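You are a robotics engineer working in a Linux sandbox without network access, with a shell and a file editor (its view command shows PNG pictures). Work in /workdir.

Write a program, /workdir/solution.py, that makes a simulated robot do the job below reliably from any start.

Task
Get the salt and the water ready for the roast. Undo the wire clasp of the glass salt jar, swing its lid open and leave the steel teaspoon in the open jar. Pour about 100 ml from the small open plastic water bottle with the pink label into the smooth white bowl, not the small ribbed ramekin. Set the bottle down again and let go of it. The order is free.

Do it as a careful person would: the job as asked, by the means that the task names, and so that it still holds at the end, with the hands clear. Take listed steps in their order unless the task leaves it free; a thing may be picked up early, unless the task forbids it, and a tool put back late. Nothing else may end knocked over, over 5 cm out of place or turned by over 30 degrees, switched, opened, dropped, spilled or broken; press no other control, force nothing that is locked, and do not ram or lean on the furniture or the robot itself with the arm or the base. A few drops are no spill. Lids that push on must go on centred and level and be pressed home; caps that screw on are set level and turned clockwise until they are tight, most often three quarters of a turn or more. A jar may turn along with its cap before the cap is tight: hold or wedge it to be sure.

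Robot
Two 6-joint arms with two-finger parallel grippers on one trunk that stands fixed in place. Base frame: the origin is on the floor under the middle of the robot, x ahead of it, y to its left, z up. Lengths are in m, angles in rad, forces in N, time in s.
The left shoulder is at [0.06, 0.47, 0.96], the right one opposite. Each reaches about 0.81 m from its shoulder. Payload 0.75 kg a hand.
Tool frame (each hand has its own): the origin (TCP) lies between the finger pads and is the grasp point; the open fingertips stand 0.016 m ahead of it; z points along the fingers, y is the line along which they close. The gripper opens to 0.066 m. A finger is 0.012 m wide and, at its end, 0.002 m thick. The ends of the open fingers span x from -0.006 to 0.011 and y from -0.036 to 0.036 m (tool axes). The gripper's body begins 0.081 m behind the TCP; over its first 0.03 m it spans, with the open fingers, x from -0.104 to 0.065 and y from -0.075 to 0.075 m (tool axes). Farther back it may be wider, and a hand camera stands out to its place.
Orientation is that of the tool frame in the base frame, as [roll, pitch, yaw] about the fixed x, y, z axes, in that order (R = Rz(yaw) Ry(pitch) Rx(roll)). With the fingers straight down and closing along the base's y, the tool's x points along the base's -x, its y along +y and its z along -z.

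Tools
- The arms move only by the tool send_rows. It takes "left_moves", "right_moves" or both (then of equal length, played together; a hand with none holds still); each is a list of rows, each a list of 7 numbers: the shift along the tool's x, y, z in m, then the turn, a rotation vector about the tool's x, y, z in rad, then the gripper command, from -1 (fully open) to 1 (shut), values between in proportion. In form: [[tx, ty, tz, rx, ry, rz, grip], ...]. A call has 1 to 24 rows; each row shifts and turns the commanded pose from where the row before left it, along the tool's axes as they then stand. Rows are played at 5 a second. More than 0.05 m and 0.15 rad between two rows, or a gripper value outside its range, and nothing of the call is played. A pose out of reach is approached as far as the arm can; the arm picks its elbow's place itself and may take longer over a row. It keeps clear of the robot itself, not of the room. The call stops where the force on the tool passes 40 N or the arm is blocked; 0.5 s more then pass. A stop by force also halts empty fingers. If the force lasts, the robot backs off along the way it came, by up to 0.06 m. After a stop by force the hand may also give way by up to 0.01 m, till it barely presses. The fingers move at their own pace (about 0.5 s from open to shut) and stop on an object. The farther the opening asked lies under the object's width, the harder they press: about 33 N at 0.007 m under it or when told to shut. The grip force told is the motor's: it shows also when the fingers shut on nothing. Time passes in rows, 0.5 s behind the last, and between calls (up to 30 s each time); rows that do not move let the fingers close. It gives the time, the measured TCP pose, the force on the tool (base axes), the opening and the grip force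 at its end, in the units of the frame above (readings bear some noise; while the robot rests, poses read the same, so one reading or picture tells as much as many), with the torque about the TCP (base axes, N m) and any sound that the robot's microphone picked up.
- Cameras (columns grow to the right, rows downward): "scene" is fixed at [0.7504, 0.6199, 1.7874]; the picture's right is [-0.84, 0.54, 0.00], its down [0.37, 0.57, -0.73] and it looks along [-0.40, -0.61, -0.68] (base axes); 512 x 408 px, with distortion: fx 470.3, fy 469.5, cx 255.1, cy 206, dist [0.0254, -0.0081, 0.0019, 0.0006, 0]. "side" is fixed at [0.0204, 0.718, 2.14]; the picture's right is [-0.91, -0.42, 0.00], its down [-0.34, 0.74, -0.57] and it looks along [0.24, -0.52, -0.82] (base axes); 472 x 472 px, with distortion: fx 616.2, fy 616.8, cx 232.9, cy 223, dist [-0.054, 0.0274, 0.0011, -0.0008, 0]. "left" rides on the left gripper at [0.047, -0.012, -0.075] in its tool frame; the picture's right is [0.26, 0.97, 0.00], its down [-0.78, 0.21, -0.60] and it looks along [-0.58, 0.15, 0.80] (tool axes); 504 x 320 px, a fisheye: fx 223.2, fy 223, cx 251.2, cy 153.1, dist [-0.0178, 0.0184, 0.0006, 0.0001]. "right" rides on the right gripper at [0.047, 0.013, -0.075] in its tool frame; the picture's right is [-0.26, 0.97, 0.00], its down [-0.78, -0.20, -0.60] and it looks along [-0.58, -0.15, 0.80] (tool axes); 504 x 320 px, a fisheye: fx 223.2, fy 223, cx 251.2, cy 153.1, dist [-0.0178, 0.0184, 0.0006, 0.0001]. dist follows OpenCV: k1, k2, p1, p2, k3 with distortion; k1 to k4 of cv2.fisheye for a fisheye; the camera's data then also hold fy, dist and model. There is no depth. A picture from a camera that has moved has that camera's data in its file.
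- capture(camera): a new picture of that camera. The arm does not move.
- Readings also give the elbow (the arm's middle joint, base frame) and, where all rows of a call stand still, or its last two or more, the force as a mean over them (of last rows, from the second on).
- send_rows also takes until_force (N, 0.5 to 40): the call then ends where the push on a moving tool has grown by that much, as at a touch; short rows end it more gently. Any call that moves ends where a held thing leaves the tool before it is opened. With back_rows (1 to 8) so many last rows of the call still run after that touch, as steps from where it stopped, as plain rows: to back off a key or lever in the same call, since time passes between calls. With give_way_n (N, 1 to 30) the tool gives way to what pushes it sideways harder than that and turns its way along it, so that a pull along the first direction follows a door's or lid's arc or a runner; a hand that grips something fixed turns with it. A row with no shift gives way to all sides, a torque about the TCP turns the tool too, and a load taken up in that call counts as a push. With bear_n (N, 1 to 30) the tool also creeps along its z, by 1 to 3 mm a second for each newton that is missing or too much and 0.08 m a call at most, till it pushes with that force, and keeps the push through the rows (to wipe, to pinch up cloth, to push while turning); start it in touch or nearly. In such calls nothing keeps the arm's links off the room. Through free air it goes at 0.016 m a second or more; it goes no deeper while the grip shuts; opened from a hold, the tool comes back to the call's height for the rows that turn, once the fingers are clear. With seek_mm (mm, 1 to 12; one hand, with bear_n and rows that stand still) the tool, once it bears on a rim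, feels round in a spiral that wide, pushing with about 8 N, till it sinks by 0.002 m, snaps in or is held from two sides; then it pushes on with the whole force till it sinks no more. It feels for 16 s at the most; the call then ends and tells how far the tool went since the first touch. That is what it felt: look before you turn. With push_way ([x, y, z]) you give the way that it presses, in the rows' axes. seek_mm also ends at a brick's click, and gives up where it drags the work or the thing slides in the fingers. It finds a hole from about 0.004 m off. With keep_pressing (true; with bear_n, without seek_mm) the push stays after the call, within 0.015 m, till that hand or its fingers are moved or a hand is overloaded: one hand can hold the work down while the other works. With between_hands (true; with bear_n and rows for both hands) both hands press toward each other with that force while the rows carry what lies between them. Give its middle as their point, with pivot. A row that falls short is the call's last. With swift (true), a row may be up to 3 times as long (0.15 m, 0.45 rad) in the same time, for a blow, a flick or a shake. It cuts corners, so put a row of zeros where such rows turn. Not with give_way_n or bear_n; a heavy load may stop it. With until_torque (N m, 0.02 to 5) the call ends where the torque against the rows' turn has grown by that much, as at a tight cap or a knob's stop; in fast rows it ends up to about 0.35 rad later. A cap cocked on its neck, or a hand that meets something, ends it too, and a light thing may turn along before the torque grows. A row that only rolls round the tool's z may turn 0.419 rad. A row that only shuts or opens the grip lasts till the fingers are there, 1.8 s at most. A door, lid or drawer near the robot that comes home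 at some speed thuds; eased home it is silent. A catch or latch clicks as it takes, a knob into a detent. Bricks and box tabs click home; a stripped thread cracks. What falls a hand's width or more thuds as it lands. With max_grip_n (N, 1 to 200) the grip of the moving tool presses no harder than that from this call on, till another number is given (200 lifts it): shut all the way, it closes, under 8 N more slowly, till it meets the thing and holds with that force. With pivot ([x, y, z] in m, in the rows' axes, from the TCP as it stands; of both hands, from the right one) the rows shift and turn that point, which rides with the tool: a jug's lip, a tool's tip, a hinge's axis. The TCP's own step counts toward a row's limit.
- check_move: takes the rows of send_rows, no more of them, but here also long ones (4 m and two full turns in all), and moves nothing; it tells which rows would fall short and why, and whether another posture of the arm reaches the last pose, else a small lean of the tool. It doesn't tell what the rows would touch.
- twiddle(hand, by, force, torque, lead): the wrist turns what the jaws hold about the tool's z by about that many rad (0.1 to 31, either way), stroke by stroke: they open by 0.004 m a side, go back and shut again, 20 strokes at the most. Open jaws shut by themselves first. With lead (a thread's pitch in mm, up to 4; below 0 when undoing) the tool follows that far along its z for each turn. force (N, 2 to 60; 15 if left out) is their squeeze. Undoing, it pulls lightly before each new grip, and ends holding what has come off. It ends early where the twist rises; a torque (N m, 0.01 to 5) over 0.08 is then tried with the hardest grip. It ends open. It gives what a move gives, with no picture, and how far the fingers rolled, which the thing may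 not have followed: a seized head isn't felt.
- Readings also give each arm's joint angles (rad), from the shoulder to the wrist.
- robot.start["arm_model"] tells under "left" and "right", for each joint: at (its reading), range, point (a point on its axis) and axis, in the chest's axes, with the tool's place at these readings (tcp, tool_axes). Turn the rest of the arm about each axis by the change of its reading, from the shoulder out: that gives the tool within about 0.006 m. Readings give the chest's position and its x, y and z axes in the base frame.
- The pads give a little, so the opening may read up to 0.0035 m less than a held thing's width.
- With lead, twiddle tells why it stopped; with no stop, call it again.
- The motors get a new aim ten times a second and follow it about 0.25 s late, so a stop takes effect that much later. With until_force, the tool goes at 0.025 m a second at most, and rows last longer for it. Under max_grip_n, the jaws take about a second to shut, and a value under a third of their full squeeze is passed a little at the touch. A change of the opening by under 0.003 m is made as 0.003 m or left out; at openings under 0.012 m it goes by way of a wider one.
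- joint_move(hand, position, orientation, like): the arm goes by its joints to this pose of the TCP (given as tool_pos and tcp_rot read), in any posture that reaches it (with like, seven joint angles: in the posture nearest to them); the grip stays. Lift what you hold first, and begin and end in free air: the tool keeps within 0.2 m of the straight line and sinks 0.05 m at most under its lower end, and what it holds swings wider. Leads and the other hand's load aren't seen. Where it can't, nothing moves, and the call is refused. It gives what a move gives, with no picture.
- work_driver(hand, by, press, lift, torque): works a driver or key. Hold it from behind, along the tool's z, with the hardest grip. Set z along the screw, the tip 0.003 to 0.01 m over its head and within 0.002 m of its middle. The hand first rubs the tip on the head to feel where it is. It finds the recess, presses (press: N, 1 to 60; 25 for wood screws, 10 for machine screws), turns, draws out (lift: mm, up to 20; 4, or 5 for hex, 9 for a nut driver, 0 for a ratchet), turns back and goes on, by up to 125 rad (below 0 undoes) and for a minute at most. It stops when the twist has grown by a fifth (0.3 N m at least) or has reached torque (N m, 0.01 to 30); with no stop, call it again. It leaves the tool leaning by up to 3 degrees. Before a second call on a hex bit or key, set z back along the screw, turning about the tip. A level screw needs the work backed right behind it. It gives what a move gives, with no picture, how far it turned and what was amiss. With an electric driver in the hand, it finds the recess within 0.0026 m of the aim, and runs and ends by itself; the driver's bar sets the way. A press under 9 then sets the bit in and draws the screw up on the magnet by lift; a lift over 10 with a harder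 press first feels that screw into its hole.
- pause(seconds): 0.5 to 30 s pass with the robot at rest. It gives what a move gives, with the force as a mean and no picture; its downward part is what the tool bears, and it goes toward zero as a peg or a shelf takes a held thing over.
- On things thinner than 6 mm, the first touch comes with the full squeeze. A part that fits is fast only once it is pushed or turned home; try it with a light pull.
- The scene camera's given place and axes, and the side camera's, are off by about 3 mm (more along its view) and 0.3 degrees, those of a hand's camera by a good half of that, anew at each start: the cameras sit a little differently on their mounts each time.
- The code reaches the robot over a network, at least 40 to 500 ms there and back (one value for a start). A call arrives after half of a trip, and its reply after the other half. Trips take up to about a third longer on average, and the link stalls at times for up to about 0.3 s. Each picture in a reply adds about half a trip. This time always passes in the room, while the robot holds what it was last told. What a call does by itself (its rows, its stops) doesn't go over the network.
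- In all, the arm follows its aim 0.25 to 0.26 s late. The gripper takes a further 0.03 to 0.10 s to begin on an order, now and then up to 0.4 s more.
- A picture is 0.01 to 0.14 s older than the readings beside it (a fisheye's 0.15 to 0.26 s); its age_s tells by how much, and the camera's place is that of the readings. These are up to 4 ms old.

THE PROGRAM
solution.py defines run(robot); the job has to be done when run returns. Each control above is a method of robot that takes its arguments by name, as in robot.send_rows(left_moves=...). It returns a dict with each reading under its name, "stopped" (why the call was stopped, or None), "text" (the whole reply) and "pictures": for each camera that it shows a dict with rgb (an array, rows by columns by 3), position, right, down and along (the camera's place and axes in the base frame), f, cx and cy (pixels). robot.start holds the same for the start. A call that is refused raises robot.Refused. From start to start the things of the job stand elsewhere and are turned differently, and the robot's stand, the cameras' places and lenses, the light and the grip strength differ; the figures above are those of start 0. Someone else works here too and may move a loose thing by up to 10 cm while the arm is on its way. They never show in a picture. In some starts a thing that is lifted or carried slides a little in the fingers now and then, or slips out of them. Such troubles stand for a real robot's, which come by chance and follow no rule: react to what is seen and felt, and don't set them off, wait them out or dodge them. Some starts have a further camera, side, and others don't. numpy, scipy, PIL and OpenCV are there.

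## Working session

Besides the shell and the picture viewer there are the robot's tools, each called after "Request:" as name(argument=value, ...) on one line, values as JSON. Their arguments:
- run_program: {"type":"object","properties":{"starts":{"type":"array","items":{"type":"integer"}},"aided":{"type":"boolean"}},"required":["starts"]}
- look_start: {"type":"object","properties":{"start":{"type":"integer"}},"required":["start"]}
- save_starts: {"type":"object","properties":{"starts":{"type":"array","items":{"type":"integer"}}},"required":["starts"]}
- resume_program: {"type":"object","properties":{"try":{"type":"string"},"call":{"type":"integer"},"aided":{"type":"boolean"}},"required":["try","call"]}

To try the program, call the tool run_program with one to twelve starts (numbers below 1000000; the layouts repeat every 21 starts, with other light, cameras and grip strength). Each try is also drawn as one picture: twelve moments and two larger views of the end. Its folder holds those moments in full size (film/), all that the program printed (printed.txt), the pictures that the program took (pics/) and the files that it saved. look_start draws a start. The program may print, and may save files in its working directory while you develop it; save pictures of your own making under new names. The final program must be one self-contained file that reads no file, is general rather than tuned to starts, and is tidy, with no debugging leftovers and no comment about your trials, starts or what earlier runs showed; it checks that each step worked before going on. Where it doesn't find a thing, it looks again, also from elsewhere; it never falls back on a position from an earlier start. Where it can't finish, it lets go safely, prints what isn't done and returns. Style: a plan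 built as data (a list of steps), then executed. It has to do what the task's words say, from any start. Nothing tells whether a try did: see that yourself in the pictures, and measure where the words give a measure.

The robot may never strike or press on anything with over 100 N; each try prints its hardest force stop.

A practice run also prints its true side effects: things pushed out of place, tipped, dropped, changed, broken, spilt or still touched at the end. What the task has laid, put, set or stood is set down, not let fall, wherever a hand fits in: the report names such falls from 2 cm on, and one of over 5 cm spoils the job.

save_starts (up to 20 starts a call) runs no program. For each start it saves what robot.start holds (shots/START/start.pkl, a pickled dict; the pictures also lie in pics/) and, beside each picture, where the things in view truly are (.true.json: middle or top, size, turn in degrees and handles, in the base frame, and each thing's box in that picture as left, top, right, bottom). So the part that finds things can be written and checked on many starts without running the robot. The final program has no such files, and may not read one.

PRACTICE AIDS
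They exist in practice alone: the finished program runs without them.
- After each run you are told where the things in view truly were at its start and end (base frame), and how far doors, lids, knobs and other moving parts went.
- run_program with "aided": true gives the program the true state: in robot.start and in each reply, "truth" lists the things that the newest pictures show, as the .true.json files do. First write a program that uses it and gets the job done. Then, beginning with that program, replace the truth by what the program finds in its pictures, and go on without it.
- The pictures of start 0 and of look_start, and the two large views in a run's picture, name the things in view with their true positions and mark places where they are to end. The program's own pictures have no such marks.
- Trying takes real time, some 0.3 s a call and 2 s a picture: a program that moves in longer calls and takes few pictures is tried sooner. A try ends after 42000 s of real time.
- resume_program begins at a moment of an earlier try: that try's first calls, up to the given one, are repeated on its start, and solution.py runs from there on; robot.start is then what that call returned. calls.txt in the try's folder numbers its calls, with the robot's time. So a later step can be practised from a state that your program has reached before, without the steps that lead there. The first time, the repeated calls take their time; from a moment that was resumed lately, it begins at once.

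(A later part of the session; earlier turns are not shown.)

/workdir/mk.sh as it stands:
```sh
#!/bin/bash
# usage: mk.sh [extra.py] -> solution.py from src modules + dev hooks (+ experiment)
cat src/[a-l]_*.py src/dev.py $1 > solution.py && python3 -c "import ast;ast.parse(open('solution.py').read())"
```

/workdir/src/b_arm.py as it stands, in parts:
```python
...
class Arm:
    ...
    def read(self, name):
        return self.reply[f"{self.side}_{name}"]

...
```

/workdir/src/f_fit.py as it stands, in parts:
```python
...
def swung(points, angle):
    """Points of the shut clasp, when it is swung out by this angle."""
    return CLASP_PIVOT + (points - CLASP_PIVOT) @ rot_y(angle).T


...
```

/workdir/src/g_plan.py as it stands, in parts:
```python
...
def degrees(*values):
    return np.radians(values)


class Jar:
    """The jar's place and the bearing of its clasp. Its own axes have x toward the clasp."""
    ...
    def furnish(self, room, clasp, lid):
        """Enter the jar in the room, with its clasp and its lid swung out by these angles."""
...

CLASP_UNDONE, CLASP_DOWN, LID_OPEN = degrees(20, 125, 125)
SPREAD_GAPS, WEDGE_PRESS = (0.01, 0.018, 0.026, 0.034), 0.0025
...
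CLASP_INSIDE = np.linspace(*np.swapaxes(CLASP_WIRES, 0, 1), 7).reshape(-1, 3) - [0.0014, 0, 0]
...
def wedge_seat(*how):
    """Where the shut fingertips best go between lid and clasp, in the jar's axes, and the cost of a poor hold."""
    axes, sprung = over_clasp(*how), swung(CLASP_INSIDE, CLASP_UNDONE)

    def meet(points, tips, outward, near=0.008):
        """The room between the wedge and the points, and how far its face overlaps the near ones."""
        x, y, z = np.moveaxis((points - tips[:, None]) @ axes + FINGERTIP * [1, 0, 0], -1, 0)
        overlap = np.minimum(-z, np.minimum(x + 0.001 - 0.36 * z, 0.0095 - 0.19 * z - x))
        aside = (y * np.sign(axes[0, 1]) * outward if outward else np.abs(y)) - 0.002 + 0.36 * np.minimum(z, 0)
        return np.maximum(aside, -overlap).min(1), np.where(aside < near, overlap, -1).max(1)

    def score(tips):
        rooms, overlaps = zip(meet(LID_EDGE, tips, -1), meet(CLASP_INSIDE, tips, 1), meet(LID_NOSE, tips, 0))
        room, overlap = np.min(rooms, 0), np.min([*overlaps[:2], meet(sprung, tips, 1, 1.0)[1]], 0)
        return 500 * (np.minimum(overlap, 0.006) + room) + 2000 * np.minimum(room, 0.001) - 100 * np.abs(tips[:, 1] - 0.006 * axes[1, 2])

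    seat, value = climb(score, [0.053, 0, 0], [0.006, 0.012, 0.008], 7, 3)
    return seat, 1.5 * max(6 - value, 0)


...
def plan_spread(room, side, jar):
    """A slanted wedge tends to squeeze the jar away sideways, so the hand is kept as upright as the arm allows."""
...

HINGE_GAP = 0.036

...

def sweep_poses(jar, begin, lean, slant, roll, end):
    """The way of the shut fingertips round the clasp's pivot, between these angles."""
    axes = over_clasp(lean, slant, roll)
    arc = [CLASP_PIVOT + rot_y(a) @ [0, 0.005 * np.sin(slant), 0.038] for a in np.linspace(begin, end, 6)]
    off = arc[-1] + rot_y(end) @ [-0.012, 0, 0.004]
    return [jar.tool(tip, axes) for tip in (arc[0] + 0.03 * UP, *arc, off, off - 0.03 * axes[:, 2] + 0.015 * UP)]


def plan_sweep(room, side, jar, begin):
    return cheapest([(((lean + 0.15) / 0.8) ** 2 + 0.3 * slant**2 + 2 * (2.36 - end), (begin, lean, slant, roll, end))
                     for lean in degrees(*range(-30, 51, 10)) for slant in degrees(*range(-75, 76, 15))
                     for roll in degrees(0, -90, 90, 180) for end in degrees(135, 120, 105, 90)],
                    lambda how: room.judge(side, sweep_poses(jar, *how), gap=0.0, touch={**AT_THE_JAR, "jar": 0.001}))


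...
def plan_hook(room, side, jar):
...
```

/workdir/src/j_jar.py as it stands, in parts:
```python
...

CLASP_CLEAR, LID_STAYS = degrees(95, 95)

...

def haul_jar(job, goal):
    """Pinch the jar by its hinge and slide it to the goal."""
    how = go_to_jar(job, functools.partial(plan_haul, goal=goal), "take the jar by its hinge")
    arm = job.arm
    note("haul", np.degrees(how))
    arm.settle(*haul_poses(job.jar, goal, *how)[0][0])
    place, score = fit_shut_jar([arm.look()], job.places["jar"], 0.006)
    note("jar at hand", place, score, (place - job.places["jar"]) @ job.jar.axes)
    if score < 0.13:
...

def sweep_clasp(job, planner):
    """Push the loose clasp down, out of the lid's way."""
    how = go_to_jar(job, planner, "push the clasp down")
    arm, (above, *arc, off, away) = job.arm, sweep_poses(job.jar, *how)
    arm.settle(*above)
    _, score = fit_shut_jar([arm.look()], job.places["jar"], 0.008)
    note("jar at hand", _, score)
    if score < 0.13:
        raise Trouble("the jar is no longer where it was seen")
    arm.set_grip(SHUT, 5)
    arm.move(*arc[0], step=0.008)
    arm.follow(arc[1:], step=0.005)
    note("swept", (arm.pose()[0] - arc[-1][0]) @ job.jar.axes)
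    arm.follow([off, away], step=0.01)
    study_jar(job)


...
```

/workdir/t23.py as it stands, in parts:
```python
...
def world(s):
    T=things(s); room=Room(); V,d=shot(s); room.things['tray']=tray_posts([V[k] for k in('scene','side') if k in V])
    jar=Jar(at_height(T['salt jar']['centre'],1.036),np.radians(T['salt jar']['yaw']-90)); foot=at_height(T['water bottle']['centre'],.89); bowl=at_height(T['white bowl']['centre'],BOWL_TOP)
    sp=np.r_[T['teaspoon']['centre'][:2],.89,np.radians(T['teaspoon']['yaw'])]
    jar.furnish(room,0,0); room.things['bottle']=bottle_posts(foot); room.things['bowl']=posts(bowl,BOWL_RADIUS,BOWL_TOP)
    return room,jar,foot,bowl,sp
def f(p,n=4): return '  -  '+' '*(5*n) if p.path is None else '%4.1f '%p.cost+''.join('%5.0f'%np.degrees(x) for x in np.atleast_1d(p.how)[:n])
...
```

```bash
cd /workdir && cat src/h_job.py src/l_run.py src/dev.py
```

```text
# ---------------------------------------------------------------- keeping track of things

# Places of the right hand's TCP over the counter, with the bearing and the tilt of its fingers.
SURVEY = [((0.30, -0.36, 1.18), 55, 10), ((0.38, -0.30, 1.18), 75, 25), ((0.40, -0.16, 1.18), 70, 25),
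          ((0.33, -0.20, 1.23), 45, 20), ((0.32, -0.08, 1.18), 30, 15), ((0.20, -0.08, 1.20), 10, 30),
          ((0.20, -0.22, 1.17), 35, 15), ((0.22, -0.34, 1.22), 25, 35)]

# For each thing: its height, how it is found and fitted, the least fit, and from where it is best seen.
Kind = collections.namedtuple("Kind", "z votes fit enough aim distance directions")
KINDS = {
    "bottle": Kind(TABLE, bottle_votes, fit_bottle, 0.27, 0.1, 0.22, [(42, -40), (42, 40)]),
    "bowl": Kind(BOWL_TOP, bowl_votes, fit_bowl, 0.22, -0.01, 0.27, [(55, -30), (55, 30)]),
    "jar": Kind(LID_RING_Z, jar_votes, fit_jar, 0.22, -0.005, 0.18, [(65, -100), (88, 0), (65, 100), (65, 0)]),
    "spoon": Kind(TABLE, None, fit_spoon, 0.2, 0.005, 0.2, [(55, -60), (80, 0), (55, 60)]),
}


def other(side):
    return "left" if side == "right" else "right"


def need(plan, what):
    if plan.path is None:
        raise Trouble(f"there is no free way to {what}")
    return plan


class Job:
    """The arms, and what is known of the things on the counter."""

    def __init__(self, robot):
        self.robot, self.room = robot, Room()
        self.arms = {side: Arm(robot, side) for side in SHOULDER}
        self.arm = self.arms["left"]
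        self.bare = None  # how far the counter is bare round each cell, but for the bottle and the spoon
        self.places = {}
        self.jar_yaw, self.clasp, self.lid = None, 0.0, 0.0
        self.studied = None  # the side of the arm whose close views of the jar still hold
        self.load = None  # the name of what the working hand holds
        self.held = None  # and how it sits there
        self.pinch = None  # how the spoon was last taken
        self.sighted = {}  # where and how clearly the scene camera last saw things
        self.home, self.squeeze = None, 0.0  # where the bottle stood, and how firmly it has to be held
        self.full = self.poured = None  # millilitres in the bottle at first, and in the bowl

    @property
    def jar(self):
        return Jar(self.places["jar"], self.jar_yaw)

    def put(self, name, place):
        self.places[name] = place
        if name == "bottle":
            self.room.things[name] = bottle_posts(place)
        elif name == "bowl":
            self.room.things[name] = posts(place, BOWL_RADIUS, place[2])
        elif name == "jar" and self.jar_yaw is None:
            self.room.things[name] = posts(place, 0.064, place[2] + 0.015)
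        elif name == "jar":
            self.jar.furnish(self.room, self.clasp, self.lid)

    def hand(self):
        """What the working hand fills of the room."""
        if self.load == "bottle":
            return dict(gap=0.056, load=bottle_balls(self.held))
        if self.load == "spoon":
            return dict(gap=0.006, load=spoon_balls(self.held))
        return {}

    def go(self, q):
        upright = self.held.axis if self.load == "bottle" else None
        for stop in self.room.route(self.arm.side, self.arm.joints(), q, upright, **self.hand()):
            self.arm.swing(stop)

    def park(self):
        if np.abs(self.arm.joints() - PARKED).max() > 0.15:
            self.go(PARKED)

    def use(self, side):
        """Make this arm the working one, with the other out of the way."""
        if side != self.arm.side:
            self.park()
            self.arm = self.arms[side]
        return self.arm

    def fixed_views(self):
        return [View(self.robot.capture(camera=name)["pictures"][name], name)
                for name in ("scene", "side") if name in self.robot.start["pictures"]]

    def survey(self):
        """Pictures of the counter from high up, from the working hand."""
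        arm, views = self.arm, []
        mirror = 1 if arm.side == "right" else -1
        for p, azimuth, tilt in SURVEY:
            axes = tilted(np.radians(azimuth) * mirror, np.radians(tilt))
            self.go(posture_near(arm.side, np.multiply(p, [1, mirror, 1]), axes, arm.joints(), 0.03))
            views.append(arm.look())
        return views

    def search(self, name, views, within=None):
        """Find a thing in the views, anywhere or within some way of its last place."""
        near = None if within is None else self.places[name]
        if name == "spoon":
            place, _ = find_spoon(views, near, within)
        else:
            votes = open_jar_votes if name == "jar" and self.lid else KINDS[name].votes
            place = at_height(best_cell(pooled(views, votes), near, within)[0], KINDS[name].z)
        self.put(name, place)

    def keep_track(self):
        """Ask the scene camera what has been moved since it last looked. Returns the names."""
        view, moved = View(self.robot.capture(camera="scene")["pictures"]["scene"], "scene"), []
        for name in ("bottle", "bowl", "jar"):
            if name == self.load or name == "jar" and self.lid:
                continue
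            votes, place = KINDS[name].votes(view)[0], self.places[name]
            last, clearly = self.sighted.get(name) or best_cell(votes, place, 0.025)
            (_, still), (now, best) = best_cell(votes, last, 0.012), best_cell(votes, last, 0.125)
            if best > max(1.5 * still, 0.65 * clearly, 0.2):
                note("MOVED", name, last, now, still, best, clearly)
                self.put(name, place + at_height(now - last, 0))
                last = now
                moved.append(name)
                self.studied = None if name == "jar" else self.studied
            self.sighted[name] = last, max(clearly, still)
        return moved

    def views_of(self, target, distance, directions, turn=0.0):
        """Pictures of a point from these elevations and bearings, in degrees from the arm's own side."""
        arm, views = self.arm, []
        for elevation, azimuth in np.radians(directions):
            q = self.room.viewpoint(arm.side, arm.joints(), target, distance, elevation,
                                    bearing(SHOULDER[arm.side] - target) + azimuth + turn, **self.hand())
            if q is not None:
                self.go(q)
                views.append(arm.look())
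        return views

    def locate(self, name):
        """Fit a thing in close views from the working hand, seeking it ever wider. Returns the views."""
        kind = KINDS[name]
        self.arm.set_grip(OPEN)
        for within, turn in ((0.13, 0.0), (0.25, 0.4), (None, -0.4), (0.13, 0.0)):
            self.keep_track()
            views = self.views_of(self.places[name][:3] + kind.aim * UP, kind.distance, kind.directions, turn)
            if views:
                place, score = kind.fit(views, np.r_[self.places[name][:2], kind.z, self.places[name][3:]])
                note("locate", name, place, score)
                if score > kind.enough:
                    self.put(name, place)
                    return views
            if turn or not views:
                views += self.survey()
                self.park()
            self.search(name, views + self.fixed_views(), within)
        raise Trouble(f"the {name} is not to be seen")

    def back_off(self):
        """Draw the hand straight away from what it is at, by the freest way."""
        arm = self.arm
        p, axes = arm.pose()
        ways = []
        for up, back in ((0.06, 0.0), (0.04, 0.04), (0.01, 0.06), (0.03, 0.015)):
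            try:
                path = arm.path_through([(p + up * UP - back * axes[:, 2], axes)], 0.012)
                ways.append((np.minimum(self.room.clearance(arm.side, path, **self.hand()), 0.03).mean(), len(ways), path))
            except Trouble:
                continue
        if ways:
            arm.play(max(ways)[2])


def look_round(job):
    """Calibrate both arms and find everything on the counter."""
    for side in job.arms:
        job.use(side)
    job.park()
    fixed, own = job.fixed_views(), {}
    for side, arm in job.arms.items():
        job.use(side)
        own[side] = job.survey()
        calibrate(arm, own[side])
    job.park()
    views = fixed + own["left"] + own["right"]
    for name in ("jar", "bowl"):
        job.search(name, views)
    for side, arm in job.arms.items():
        arm.offset[0] += waist_error(own[side], fixed, [(KINDS[name].votes, job.places[name]) for name in ("jar", "bowl")])
        for view in own[side]:
            arm.place(view)
    for name in KINDS:
        job.search(name, views)
    job.room.things["tray"] = tray_posts(views)
    job.bare = bare_room(views, np.vstack([posts(job.places["bottle"], 0.045, 0), posts(along_spoon(job.places["spoon"]), 0.028, 0)])[:, :3])
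    job.keep_track()


# ---------------------------------------------------------------- the plan

def clear_hands(job):
    set_bottle_down(job)
    if job.load == "spoon":
        lay_spoon(job, job.places["spoon"])
    job.park()


Step = collections.namedtuple("Step", "name do tries needs")
PLAN = [
    Step("look round the counter", look_round, 2, None),
    Step("pour 100 ml of water into the white bowl", pour_water, 4, look_round),
    Step("set the bottle down", set_bottle_down, 3, look_round),
    Step("undo the clasp", undo_clasp, 4, set_bottle_down),
    Step("swing the lid open", open_lid, 4, undo_clasp),
    Step("leave the teaspoon in the jar", stand_spoon, 5, open_lid),
    Step("take the hands away", clear_hands, 3, None),
]


def recover(job):
    """After trouble: know what the hand still holds, and draw it back."""
    arm, job.studied = job.arm, None
    if job.load and arm.read("finger_gap") < {"bottle": 0.02, "spoon": SPOON_GAPS[0]}[job.load]:
        job.load = None
    if job.load is None:
        arm.set_grip(OPEN if arm.read("finger_gap") > 0.04 else min(arm.grip, opening(SPOON_GAP)))
    job.back_off()


def run(robot):
    job, done = Job(robot), {None}
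    for step in PLAN:
        trouble = "an earlier step is not done"
        for _ in range(step.tries if step.needs in done else 0):
            try:
                note("STEP", step.name)
                step.do(job)
                done.add(step.do)
                break
            except (Trouble, robot.Refused) as error:
                trouble = error
                note("TROUBLE", error)
                recover(job)
        if step.do not in done:
            print(f"Not done: {step.name} ({trouble}).")


# ================= DEV HOOKS (never in the final file)
import pickle, time, traceback
np.set_printoptions(precision=4, suppress=True, linewidth=200)
LOG=[]; FORCES=[]; TR={}; NOTES=[]; CALLS=[0]; SIM=[0]
NAMES={'salt jar':'jar','water bottle':'bottle','white bowl':'bowl','teaspoon':'spoon','wire clasp':'clasp','salt jar lid':'lid'}
def fmt(x):
    if isinstance(x,(float,np.floating)): return '%.3f'%x
    if isinstance(x,np.ndarray): return '['+' '.join('%.4g'%round(float(v),4) for v in x.ravel())+']'
    if isinstance(x,dict): return '{'+' '.join(f'{k}:{fmt(v)}' for k,v in x.items())+'}'
    if isinstance(x,(tuple,list)): return '('+' '.join(fmt(v) for v in x)+')'
    return str(x)
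def note(*a): NOTES.append('%d v%d t%.0f '%(CALLS[0],len(LOG),SIM[0])+' '.join(fmt(x) for x in a))
class Spy:
    def __init__(s,robot): s.r=robot; s.start=robot.start; s.Refused=robot.Refused; s.see(robot.start)
    def see(s,rep):
        SIM[0]=rep.get('time',SIM[0])
        for t in rep.get('truth') or []:
            n=NAMES.get(t['name'])
            if n:
                now=np.array([*t['centre'],t.get('yaw') or 0,t.get('tilt') or 0]) if n not in('clasp','lid') else np.array([float(t['now'])])
                if n not in TR or (np.abs(now-TR[n])>([.002,.002,.002,3,2] if len(now)>1 else 2)).any():
                    if not(n=='bottle' and now[2]>.98): note('   truth',n,now)
                    TR[n]=now
    def __getattr__(s,k):
        f=getattr(s.r,k)
        def call(**kw):
            try: rep=f(**kw)
            except s.Refused as e: note('   REFUSED',k,str(e)[:150]); raise
            CALLS[0]+=1; s.see(rep)
            if 'left_joint angles' in rep:
                for side in('left','right'):
                    if kw.get('hand')==side or side+'_moves' in kw: FORCES.append((side,np.delete(np.array(rep[side+'_joint angles']),2)*JOINT_SIGN[side],np.r_[rep[side+'_contact_force'],rep[side+'_moment']],bool(rep['stopped']),rep[side+'_grasp_force'],CALLS[0]))
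            if rep.get('stopped'): note('   STOP',rep['stopped'][:70],FORCES[-1][1:3])
            for l in rep['text'].split('\n'):
                if 'heard' in l: note('   ',l)
            return rep
        return call
_vi=View.__init__
def _init(self,*a,**k):
    _vi(self,*a,**k); self.tag=' '.join(x.name for x in traceback.extract_stack()[-7:-1]); self.truth=dict(TR); self.call=CALLS[0]; LOG.append(self)
View.__init__=_init
_run=run
def run(robot):
    t0=time.process_time()
    try: _run(Spy(robot))
    except Exception: NOTES.append(traceback.format_exc()); print(traceback.format_exc()[-600:])
    note('cpu',time.process_time()-t0)
    open('notes.txt','w').write('\n'.join(NOTES)+'\n')
    pickle.dump(FORCES,open('forces.pkl','wb'))
    pickle.dump([{k:(tuple(x) if isinstance(x,tuple) else x) for k,x in v.__dict__.items() if k not in('shade','colours','pink','wires')} for v in LOG],open('views.pkl','wb'))
```

```bash
cd /workdir && cat > t65.py <<'E'
from t23 import *
room,jar0,foot,bowl,sp=world(19)
for dx,dy,turn in((0,0,0),(0,0,-10),(0,0,-20),(0,-.02,-20),(0,0,20),(-.02,-.02,0),(-.03,-.03,0)):
    jar=Jar(jar0.place+[dx,dy,0],jar0.yaw+np.radians(turn)); jar.furnish(room,0,0); p=plan_spread(room,'right',jar)
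    out='%.3f %.3f %3d spread '%(dx,dy,turn)+f(p,3)+(' seat c%.1f'%wedge_seat(*p.how)[1] if p.path else '')
    jar.furnish(room,.37,0); out+=' sweep '+f(plan_sweep(room,'right',jar,.12),5); out+=' hook21 '+f(plan_hook(room,'right',jar),3); jar.furnish(room,CLASP_DOWN,0); out+=' hook '+f(plan_hook(room,'right',jar),3)
    print(out,flush=True)
E
timeout 500 python3 t65.py 2>&1 | cut -c1-220; cat t23.py | head -30 | cut -c1-200; sed -n 1,75p src/a_geom.py
```

```text
0.000 0.000   0 spread 11.4    30   50  -90 seat c7.1 sweep   -                            hook21  4.9  -110   65   90 hook  4.9  -110   65   90
0.000 0.000 -10 spread  9.9    20   50  -90 seat c5.3 sweep   -                            hook21   -                  hook   -                 
0.000 0.000 -20 spread  7.0     5   50   90 seat c2.6 sweep   -                            hook21  4.2  -100   55   90 hook  4.2  -100   55   90
0.000 -0.020 -20 spread  6.3     5   50   90 seat c2.6 sweep   -                            hook21  3.7   -90   55  -90 hook  3.7   -90   55  -90
0.000 0.000  20 spread   -                  sweep   -                            hook21   -                  hook   -                 
-0.020 -0.020   0 spread  9.4    20   50  -90 seat c5.3 sweep   -                            hook21  5.4  -110   55   90 hook  5.4  -110   55   90
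-0.030 -0.030   0 spread  8.3    20   45  -90 seat c5.1 sweep   -                            hook21  4.5  -110   55   90 hook  4.5  -110   55   90
from dv import *
from lay import things
import time
#tray_posts([v for v in load(RUNS[k]) if v.tag in('survey','parked')]) for k in (0,1)]
#(t),t[:,0].min(),t[:,0].max(),t[:,1].max()) for t in TR])
def world(s):
    T=things(s); room=Room(); V,d=shot(s); room.things['tray']=tray_posts([V[k] for k in('scene','side') if k in V])
    jar=Jar(at_height(T['salt jar']['centre'],1.036),np.radians(T['salt jar']['yaw']-90)); foot=at_height(T['water bottle']['centre'],.89); bowl=at_height(T['white bowl']['centre'],BOWL_TOP)
    sp=np.r_[T['teaspoon']['centre'][:2],.89,np.radians(T['teaspoon']['yaw'])]
    jar.furnish(room,0,0); room.things['bottle']=bottle_posts(foot); room.things['bowl']=posts(bowl,BOWL_RADIUS,BOWL_TOP)
    return room,jar,foot,bowl,sp
def f(p,n=4): return '  -  '+' '*(5*n) if p.path is None else '%4.1f '%p.cost+''.join('%5.0f'%np.degrees(x) for x in np.atleast_1d(p.how)[:n])
if __name__=='__main__':
  for s in range(21):
    room,jar,foot,bowl,sp=world(s); t=time.time(); out='%2d'%s
    def best(fn,n=4,k=0):
        P={side:fn(side) for side in('left','right')}; b=min(P,key=lambda s:P[s].cost); o='left' if b=='right' else 'right'
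        return ' | %s '%b[0]+f(P[b]._replace(how=P[b].how and P[b].how[k:]),n)+' (%.1f)'%P[o].cost
    out+=best(lambda side:plan_spread(room,side,jar),3)
    out+=best(lambda side:plan_sweep(room,side,jar,.75),4,1)
    jar.furnish(room,CLASP_DOWN,0)
    out+=best(lambda side:plan_hook(room,side,jar))
    jar.furnish(room,CLASP_DOWN,LID_OPEN)
    out+=best(lambda side:plan_pinch(room,side,sp,jar),3)
    print(out,'%.1fs'%(time.time()-t),flush=True)
"""Open the salt jar, stand the teaspoon in it and pour 100 ml of water into the white bowl."""
import collections
import functools
import itertools

import cv2
import numpy as np
from scipy import ndimage
from scipy.optimize import least_squares
from scipy.sparse.csgraph import dijkstra
from scipy.spatial.transform import Rotation

# ---------------------------------------------------------------- geometry

UP = np.array([0.0, 0.0, 1.0])
TABLE = 0.89


def unit(v):
    v = np.asarray(v, float)
    return v / np.linalg.norm(v, axis=-1, keepdims=True)


def rot(vector):
    return Rotation.from_rotvec(vector).as_matrix()


def rotvec(matrix):
    return Rotation.from_matrix(matrix).as_rotvec()


def rot_y(a):
    c, s = np.cos(a), np.sin(a)
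    return np.array([[c, 0, s], [0, 1, 0], [-s, 0, c]])


def rot_z(a):
    c, s = np.cos(a), np.sin(a)
    return np.array([[c, -s, 0], [s, c, 0], [0, 0, 1]])


def heading(a):
    return np.stack([np.cos(a), np.sin(a), np.zeros_like(a)], -1)


def bearing(v):
    return np.arctan2(v[..., 1], v[..., 0])


def wrap(a):
    return (a + np.pi) % (2 * np.pi) - np.pi


def at_height(xy, z):
    return np.array([xy[0], xy[1], z])


def tilted(azimuth, tilt, roll=0.0):
    """Tool axes with the fingers tilted from straight down toward the azimuth, then rolled."""
    return rot_z(azimuth) @ rot_y(np.pi - tilt) @ rot_z(roll)


def climb(score, start, reach, n=7, rounds=4):
    """The best guess near start and its score, sought on ever finer grids. score takes many guesses."""
    best, reach = np.array(start, float), np.array(reach, float)
    n = np.broadcast_to(n, best.shape)
    grid = np.array(list(itertools.product(*(np.linspace(-1, 1, k) for k in n))))
    for _ in range(rounds):
        guesses = best + grid * reach
        values = score(guesses)
        best, reach = guesses[values.argmax()], reach * 2 / np.maximum(n - 1, 1)
    return best, values.max()


def circle(centre, radius, z, n=48):
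```

```bash
cd /workdir && mkdir -p old && cp src/g_plan.py old/g_plan_haul.py && cp src/j_jar.py old/j_jar_haul.py && python3 - <<'E'
import re
s=open('src/g_plan.py').read()
a=s.index('HINGE_GAP = 0.036'); b=s.index('def sweep_poses')
s=s[:a]+s[b:]
s=s.replace('CLASP_UNDONE, CLASP_DOWN, LID_OPEN = degrees(20, 125, 125)','CLASP_SPRUNG, LID_OPEN = degrees(20, 125)').replace('swung(CLASP_INSIDE, CLASP_UNDONE)','swung(CLASP_INSIDE, CLASP_SPRUNG)')
open('src/g_plan.py','w').write(s)
s=open('src/j_jar.py').read()
a=s.index('def haul_jar'); b=s.index('def sweep_clasp')
s=s[:a]+s[b:]
s=s.replace('CLASP_CLEAR, LID_STAYS = degrees(95, 95)','CLASP_UNDONE, CLASP_CLEAR, LID_STAYS = degrees(15, 95, 95)')
open('src/j_jar.py','w').write(s)
E
grep -n 'CLASP_DOWN' src/*.py; grep -n "CLASP_DOWN" dv.py; echo 'CLASP_DOWN=np.radians(125)' >> dv.py; ./mk.sh; cat src/i_water.py
```

```text
# ---------------------------------------------------------------- the water

WANTED, NEAR_ENOUGH = 100.0, 7.0
SQUEEZES = (18.0, 21.0)  # the thin bottle bears little more
BOTTLE_GAPS, LONGEST_SLIDE = (0.044, 0.059), 0.016
READING_TILTS = degrees(25, 35, 45, 55)


def bottle_spots(job):
    """Bare spots for the bottle, each with a cost for standing near the jar, the spoon or the bowl."""
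    spots = [at_height(spot, TABLE) for spot in GRID[::10, ::10][job.bare[::10, ::10] > 0.042]]
    others = np.vstack([v for k, v in job.room.things.items() if k not in ("bottle", "counter")]
                       + [posts(along_spoon(job.places["spoon"]), 0.015, TABLE + 0.2)])
    room = [apart(np.array([[*spot[:2], TABLE + 0.04, LABEL_RADIUS]]), others) for spot in spots]
    return [(20 * max(0.1 - r, 0), spot) for r, spot in zip(room, spots) if r > 0.016]


def plan_water(job):
    """The arm and the tilt of its grip for pouring, and a spot if the other arm is to stand the bottle there first."""
    foot = job.places["bottle"]

    @functools.cache
    def pouring(side, tilt):
        return plan_pour(job.room, side, job.places["bowl"], held_at(tilt)).cost

    @functools.cache
    def taking(side, tilt, *spot):
        return plan_bottle(job.room, side, np.array(spot), held_at(tilt)).cost

    def judge(how):
        side, tilt, spot = how
        stages = [(side, tilt, *foot)] if spot is None else [
            (other(side), GRIP_TILTS[1], *foot), (other(side), GRIP_TILTS[1], *spot), (side, tilt, *spot)]
        cost = pouring(side, tilt)
        for stage in stages:
            cost += taking(*stage) if cost < np.inf else 0
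        return cost, stages

    spots = [(0.0, None)] + [(0.6 + 0.2 * cost + np.linalg.norm(spot - foot), spot) for cost, spot in bottle_spots(job)]
    return cheapest([(cost + abs(tilt - GRIP_TILTS[1]), (side, tilt, spot))
                     for side in job.arms for tilt in GRIP_TILTS for cost, spot in spots], judge)


def see_bottle(job):
    """See how the bottle sits in the hand now. Returns the picture and the fit."""
    view = job.arm.look()
    view.free[:] = 1
    held, score = fit_held(view, job.held)
    note("held", held.foot, held.axis, score)
    if score < 0.25 or job.arm.read("finger_gap") < BOTTLE_GAPS[0]:
        raise Trouble("the bottle has slipped")
    job.held = middle_of([held])
    return view, held


def middle_of(fits):
    """The usual seat of the bottle in these fits, square to the fingers."""
    axis = unit(np.median([held.axis for held in fits], 0) * [1, 0, 1])
    middle = np.median([held.foot + GRIP_HEIGHT * held.axis for held in fits], 0)
    return Held(middle - GRIP_HEIGHT * axis, axis)


def has_slid(held):
    return -held.foot @ held.axis > GRIP_HEIGHT + LONGEST_SLIDE


def grasp_bottle(job, tilt, squeeze):
    arm, held = job.arm, held_at(tilt)
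    job.locate("bottle")
    plan = need(plan_bottle(job.room, arm.side, job.places["bottle"], held), "take the bottle")
    job.go(plan.path[0])
    for stage, reach in ((0, 0.016), (1, 0.006)):
        arm.move(*bottle_poses(held, job.places["bottle"], plan.how)[stage], step=0.012)
        foot, score = fit_bottle([arm.look()], job.places["bottle"], reach)
        note("bottle at hand", stage, foot, score)
        if score < 0.3:
            raise Trouble("the bottle is no longer where it was seen")
        job.put("bottle", foot)
    if job.home is None:
        job.home = foot
    _, (p, axes), raised = bottle_poses(held, foot, plan.how)
    arm.settle(p, axes)
    gap = arm.set_grip(SHUT, 8, max_grip_n=squeeze)
    note("gap", gap, arm.read("grasp_force"))
    if not BOTTLE_GAPS[0] < gap < BOTTLE_GAPS[1]:
        raise Trouble("the fingers have not got the bottle")
    p, axes = arm.pose()
    job.load, job.held = "bottle", Held((foot - p) @ axes * [1, 0, 1], unit(axes[2] * [1, 0, 1]))
    del job.room.things["bottle"]
    for pose in between(arm.target(), raised, 0.026, 1.0):
        arm.move(*pose, step=0.006, within=0.004)
        if has_slid(see_bottle(job)[1]):
            return False
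    if arm.pose()[0][2] < raised[0][2] - 0.02:
        lower_bottle(job, foot - 0.035 * heading(plan.how))
        raise Trouble("the arm cannot lift the bottle so far out")
    return True


def take_bottle(job, side, tilt):
    job.use(side)
    for squeeze in SQUEEZES:
        if grasp_bottle(job, tilt, max(squeeze, job.squeeze)):
            return
        job.squeeze = SQUEEZES[-1]
        lower_bottle(job, job.places["bottle"])
    raise Trouble("the bottle slides in the fingers")


def lower_bottle(job, foot):
    """From just over this spot, set the bottle on the counter, let go and see that it stands."""
    arm = job.arm
    azimuth = bearing(arm.target()[1][:, 2])
    (back, axes), (p, _), _ = bottle_poses(job.held, foot, azimuth)
    arm.follow([(p + 0.006 * UP, axes)], step=0.008)
    arm.learn()
    arm.follow([(p - 0.002 * UP, axes)], step=0.003, rest=2)
    arm.set_grip(OPEN, 5)
    job.load = None
    job.put("bottle", foot)
    job.sighted.pop("bottle", None)
    arm.move(back, axes, step=0.012, within=0.004)
    _, score = fit_bottle([arm.look()], foot, 0.016)
    note("stood", _, foot, score)
    if score < 0.3:
        raise Trouble("the bottle does not stand where it was set down")


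def stand_bottle(job, foot):
    plan = need(plan_bottle(job.room, job.arm.side, foot, job.held), "set the bottle down")
    job.go(plan.path[-1])
    for height in (0.04, 0.02):
        job.arm.move(*holding(job.held, foot + height * UP, rot_z(plan.how)), step=0.012, within=0.003)
        see_bottle(job)
    lower_bottle(job, foot)


def set_bottle_down(job):
    if job.load != "bottle":
        return
    job.keep_track()
    side, spots = job.arm.side, [(0.5 + cost + np.linalg.norm(spot - job.home), spot) for cost, spot in bottle_spots(job)]
    spots.append((0.0, job.home))
    stand_bottle(job, need(cheapest(spots, lambda spot: plan_bottle(job.room, side, spot, job.held)[:2]),
                           "set the bottle down").how)


def fetch_bottle(job):
    """Get the bottle well seated in a hand that can pour from it."""
    if job.load == "bottle":
        if not has_slid(job.held) and plan_pour(job.room, job.arm.side, job.places["bowl"], job.held).path:
            return
        set_bottle_down(job)
    job.keep_track()
    side, tilt, spot = need(plan_water(job), "take the bottle and pour").how
    note("water plan", side, tilt, spot)
    if spot is not None:
        take_bottle(job, other(side), GRIP_TILTS[1])
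        stand_bottle(job, spot)
    job.use(side)
    job.locate("bowl")
    take_bottle(job, side, tilt)


class Pour:
    """The held bottle beside the bowl."""

    def __init__(self, job):
        self.job, self.arm = job, job.arm
        job.keep_track()
        plan = need(plan_pour(job.room, self.arm.side, job.places["bowl"], job.held), "pour")
        note("pour", plan.cost, plan.how, np.min(plan.path, 0)[2])
        job.go(plan.path[0])
        self.how = plan.how
        self.check()

    def check(self):
        if "bowl" in self.job.keep_track():
            raise Trouble("the bowl has been moved")
        if has_slid(self.job.held):
            raise Trouble("the bottle has slid in the fingers")

    def tilt_at(self, axes):
        return np.arccos(np.clip(axes[2] @ self.job.held.axis, -1, 1))

    def tip(self, tilt, **pace):
        start = self.tilt_at(self.arm.target()[1])
        tilts = np.linspace(start, tilt, 2 + int(abs(tilt - start) / 0.15))[1:]
        stopped = self.arm.follow([pour_pose(self.job.held, self.job.places["bowl"], self.how, t) for t in tilts], **pace)
        if stopped:
            raise Trouble(f"the pouring hand was stopped: {stopped}")

    def measure(self, tilts, least=VOLUMES[0], most=VOLUMES[-1]):
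        """The millilitres in the bottle, from its water line at several tilts."""
        lines = []
        for series in (tilts, tilts[::-1] + 0.08, tilts - 0.09):
            seen = []
            for tilt in series:
                self.tip(tilt, rest=4)
                self.arm.learn()
                seen.append(see_bottle(self.job))
            self.job.held = usual = middle_of([held for _, held in seen])
            lines += [water_line(view, usual if abs((held.foot - usual.foot) @ usual.axis) < 0.004 else held, far)
                      for view, held in seen for far in (False, True)]
            volume, margin = water_volume(lines, least, most)
            note("water", volume, margin, [water_volume([line], least, most)[0] for line in lines])
            if margin > 0.07:
                break
        if margin < 0.02:
            raise Trouble("the water line does not show")
        return volume

    def let_run(self, onset, tilt):
        """Tip slowly from where the water nears the lip, hold, and tip back. Returns the tool's axes when tipped."""
        self.tip(onset - 0.1)
        self.arm.learn()
        self.tip(tilt, turn=0.012)
        axes = self.arm.target()[1]
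        self.arm.play([], rest=24)
        note("tipped", np.degrees([tilt, self.tilt_at(self.arm.pose()[1])]))
        self.tip(READING_TILTS[-1])
        return axes


def pour_water(job):
    """Pour in stages, each aimed by the water line that the last one left."""
    fetch_bottle(job)
    pour = Pour(job)
    try:
        left = pour.measure(READING_TILTS)
        job.full = job.full or left
        goal, lag = job.full - WANTED, -0.01
        for _ in range(5):
            if left < goal + NEAR_ENOUGH:
                break
            pour.check()
            tilt = min(tilt_keeping(goal) + lag, STEEPEST_POUR)
            axes = pour.let_run(tilt_keeping(left), tilt)
            left = pour.measure(READING_TILTS[::-1], water_kept(tilt + 0.09), min(left + 8, water_kept(tilt - 0.11)))
            lag = np.clip(pour.tilt_at(axes) - tilt_keeping(left), -0.07, 0.08)
    finally:
        if job.arm.read("finger_gap") > BOTTLE_GAPS[0]:
            pour.tip(0.0)
    job.poured = job.full - left
    note("POURED", job.full, left, job.poured)
    if job.poured < WANTED - 2 * NEAR_ENOUGH:
        raise Trouble(f"only {job.poured:.0f} ml have run out")
```

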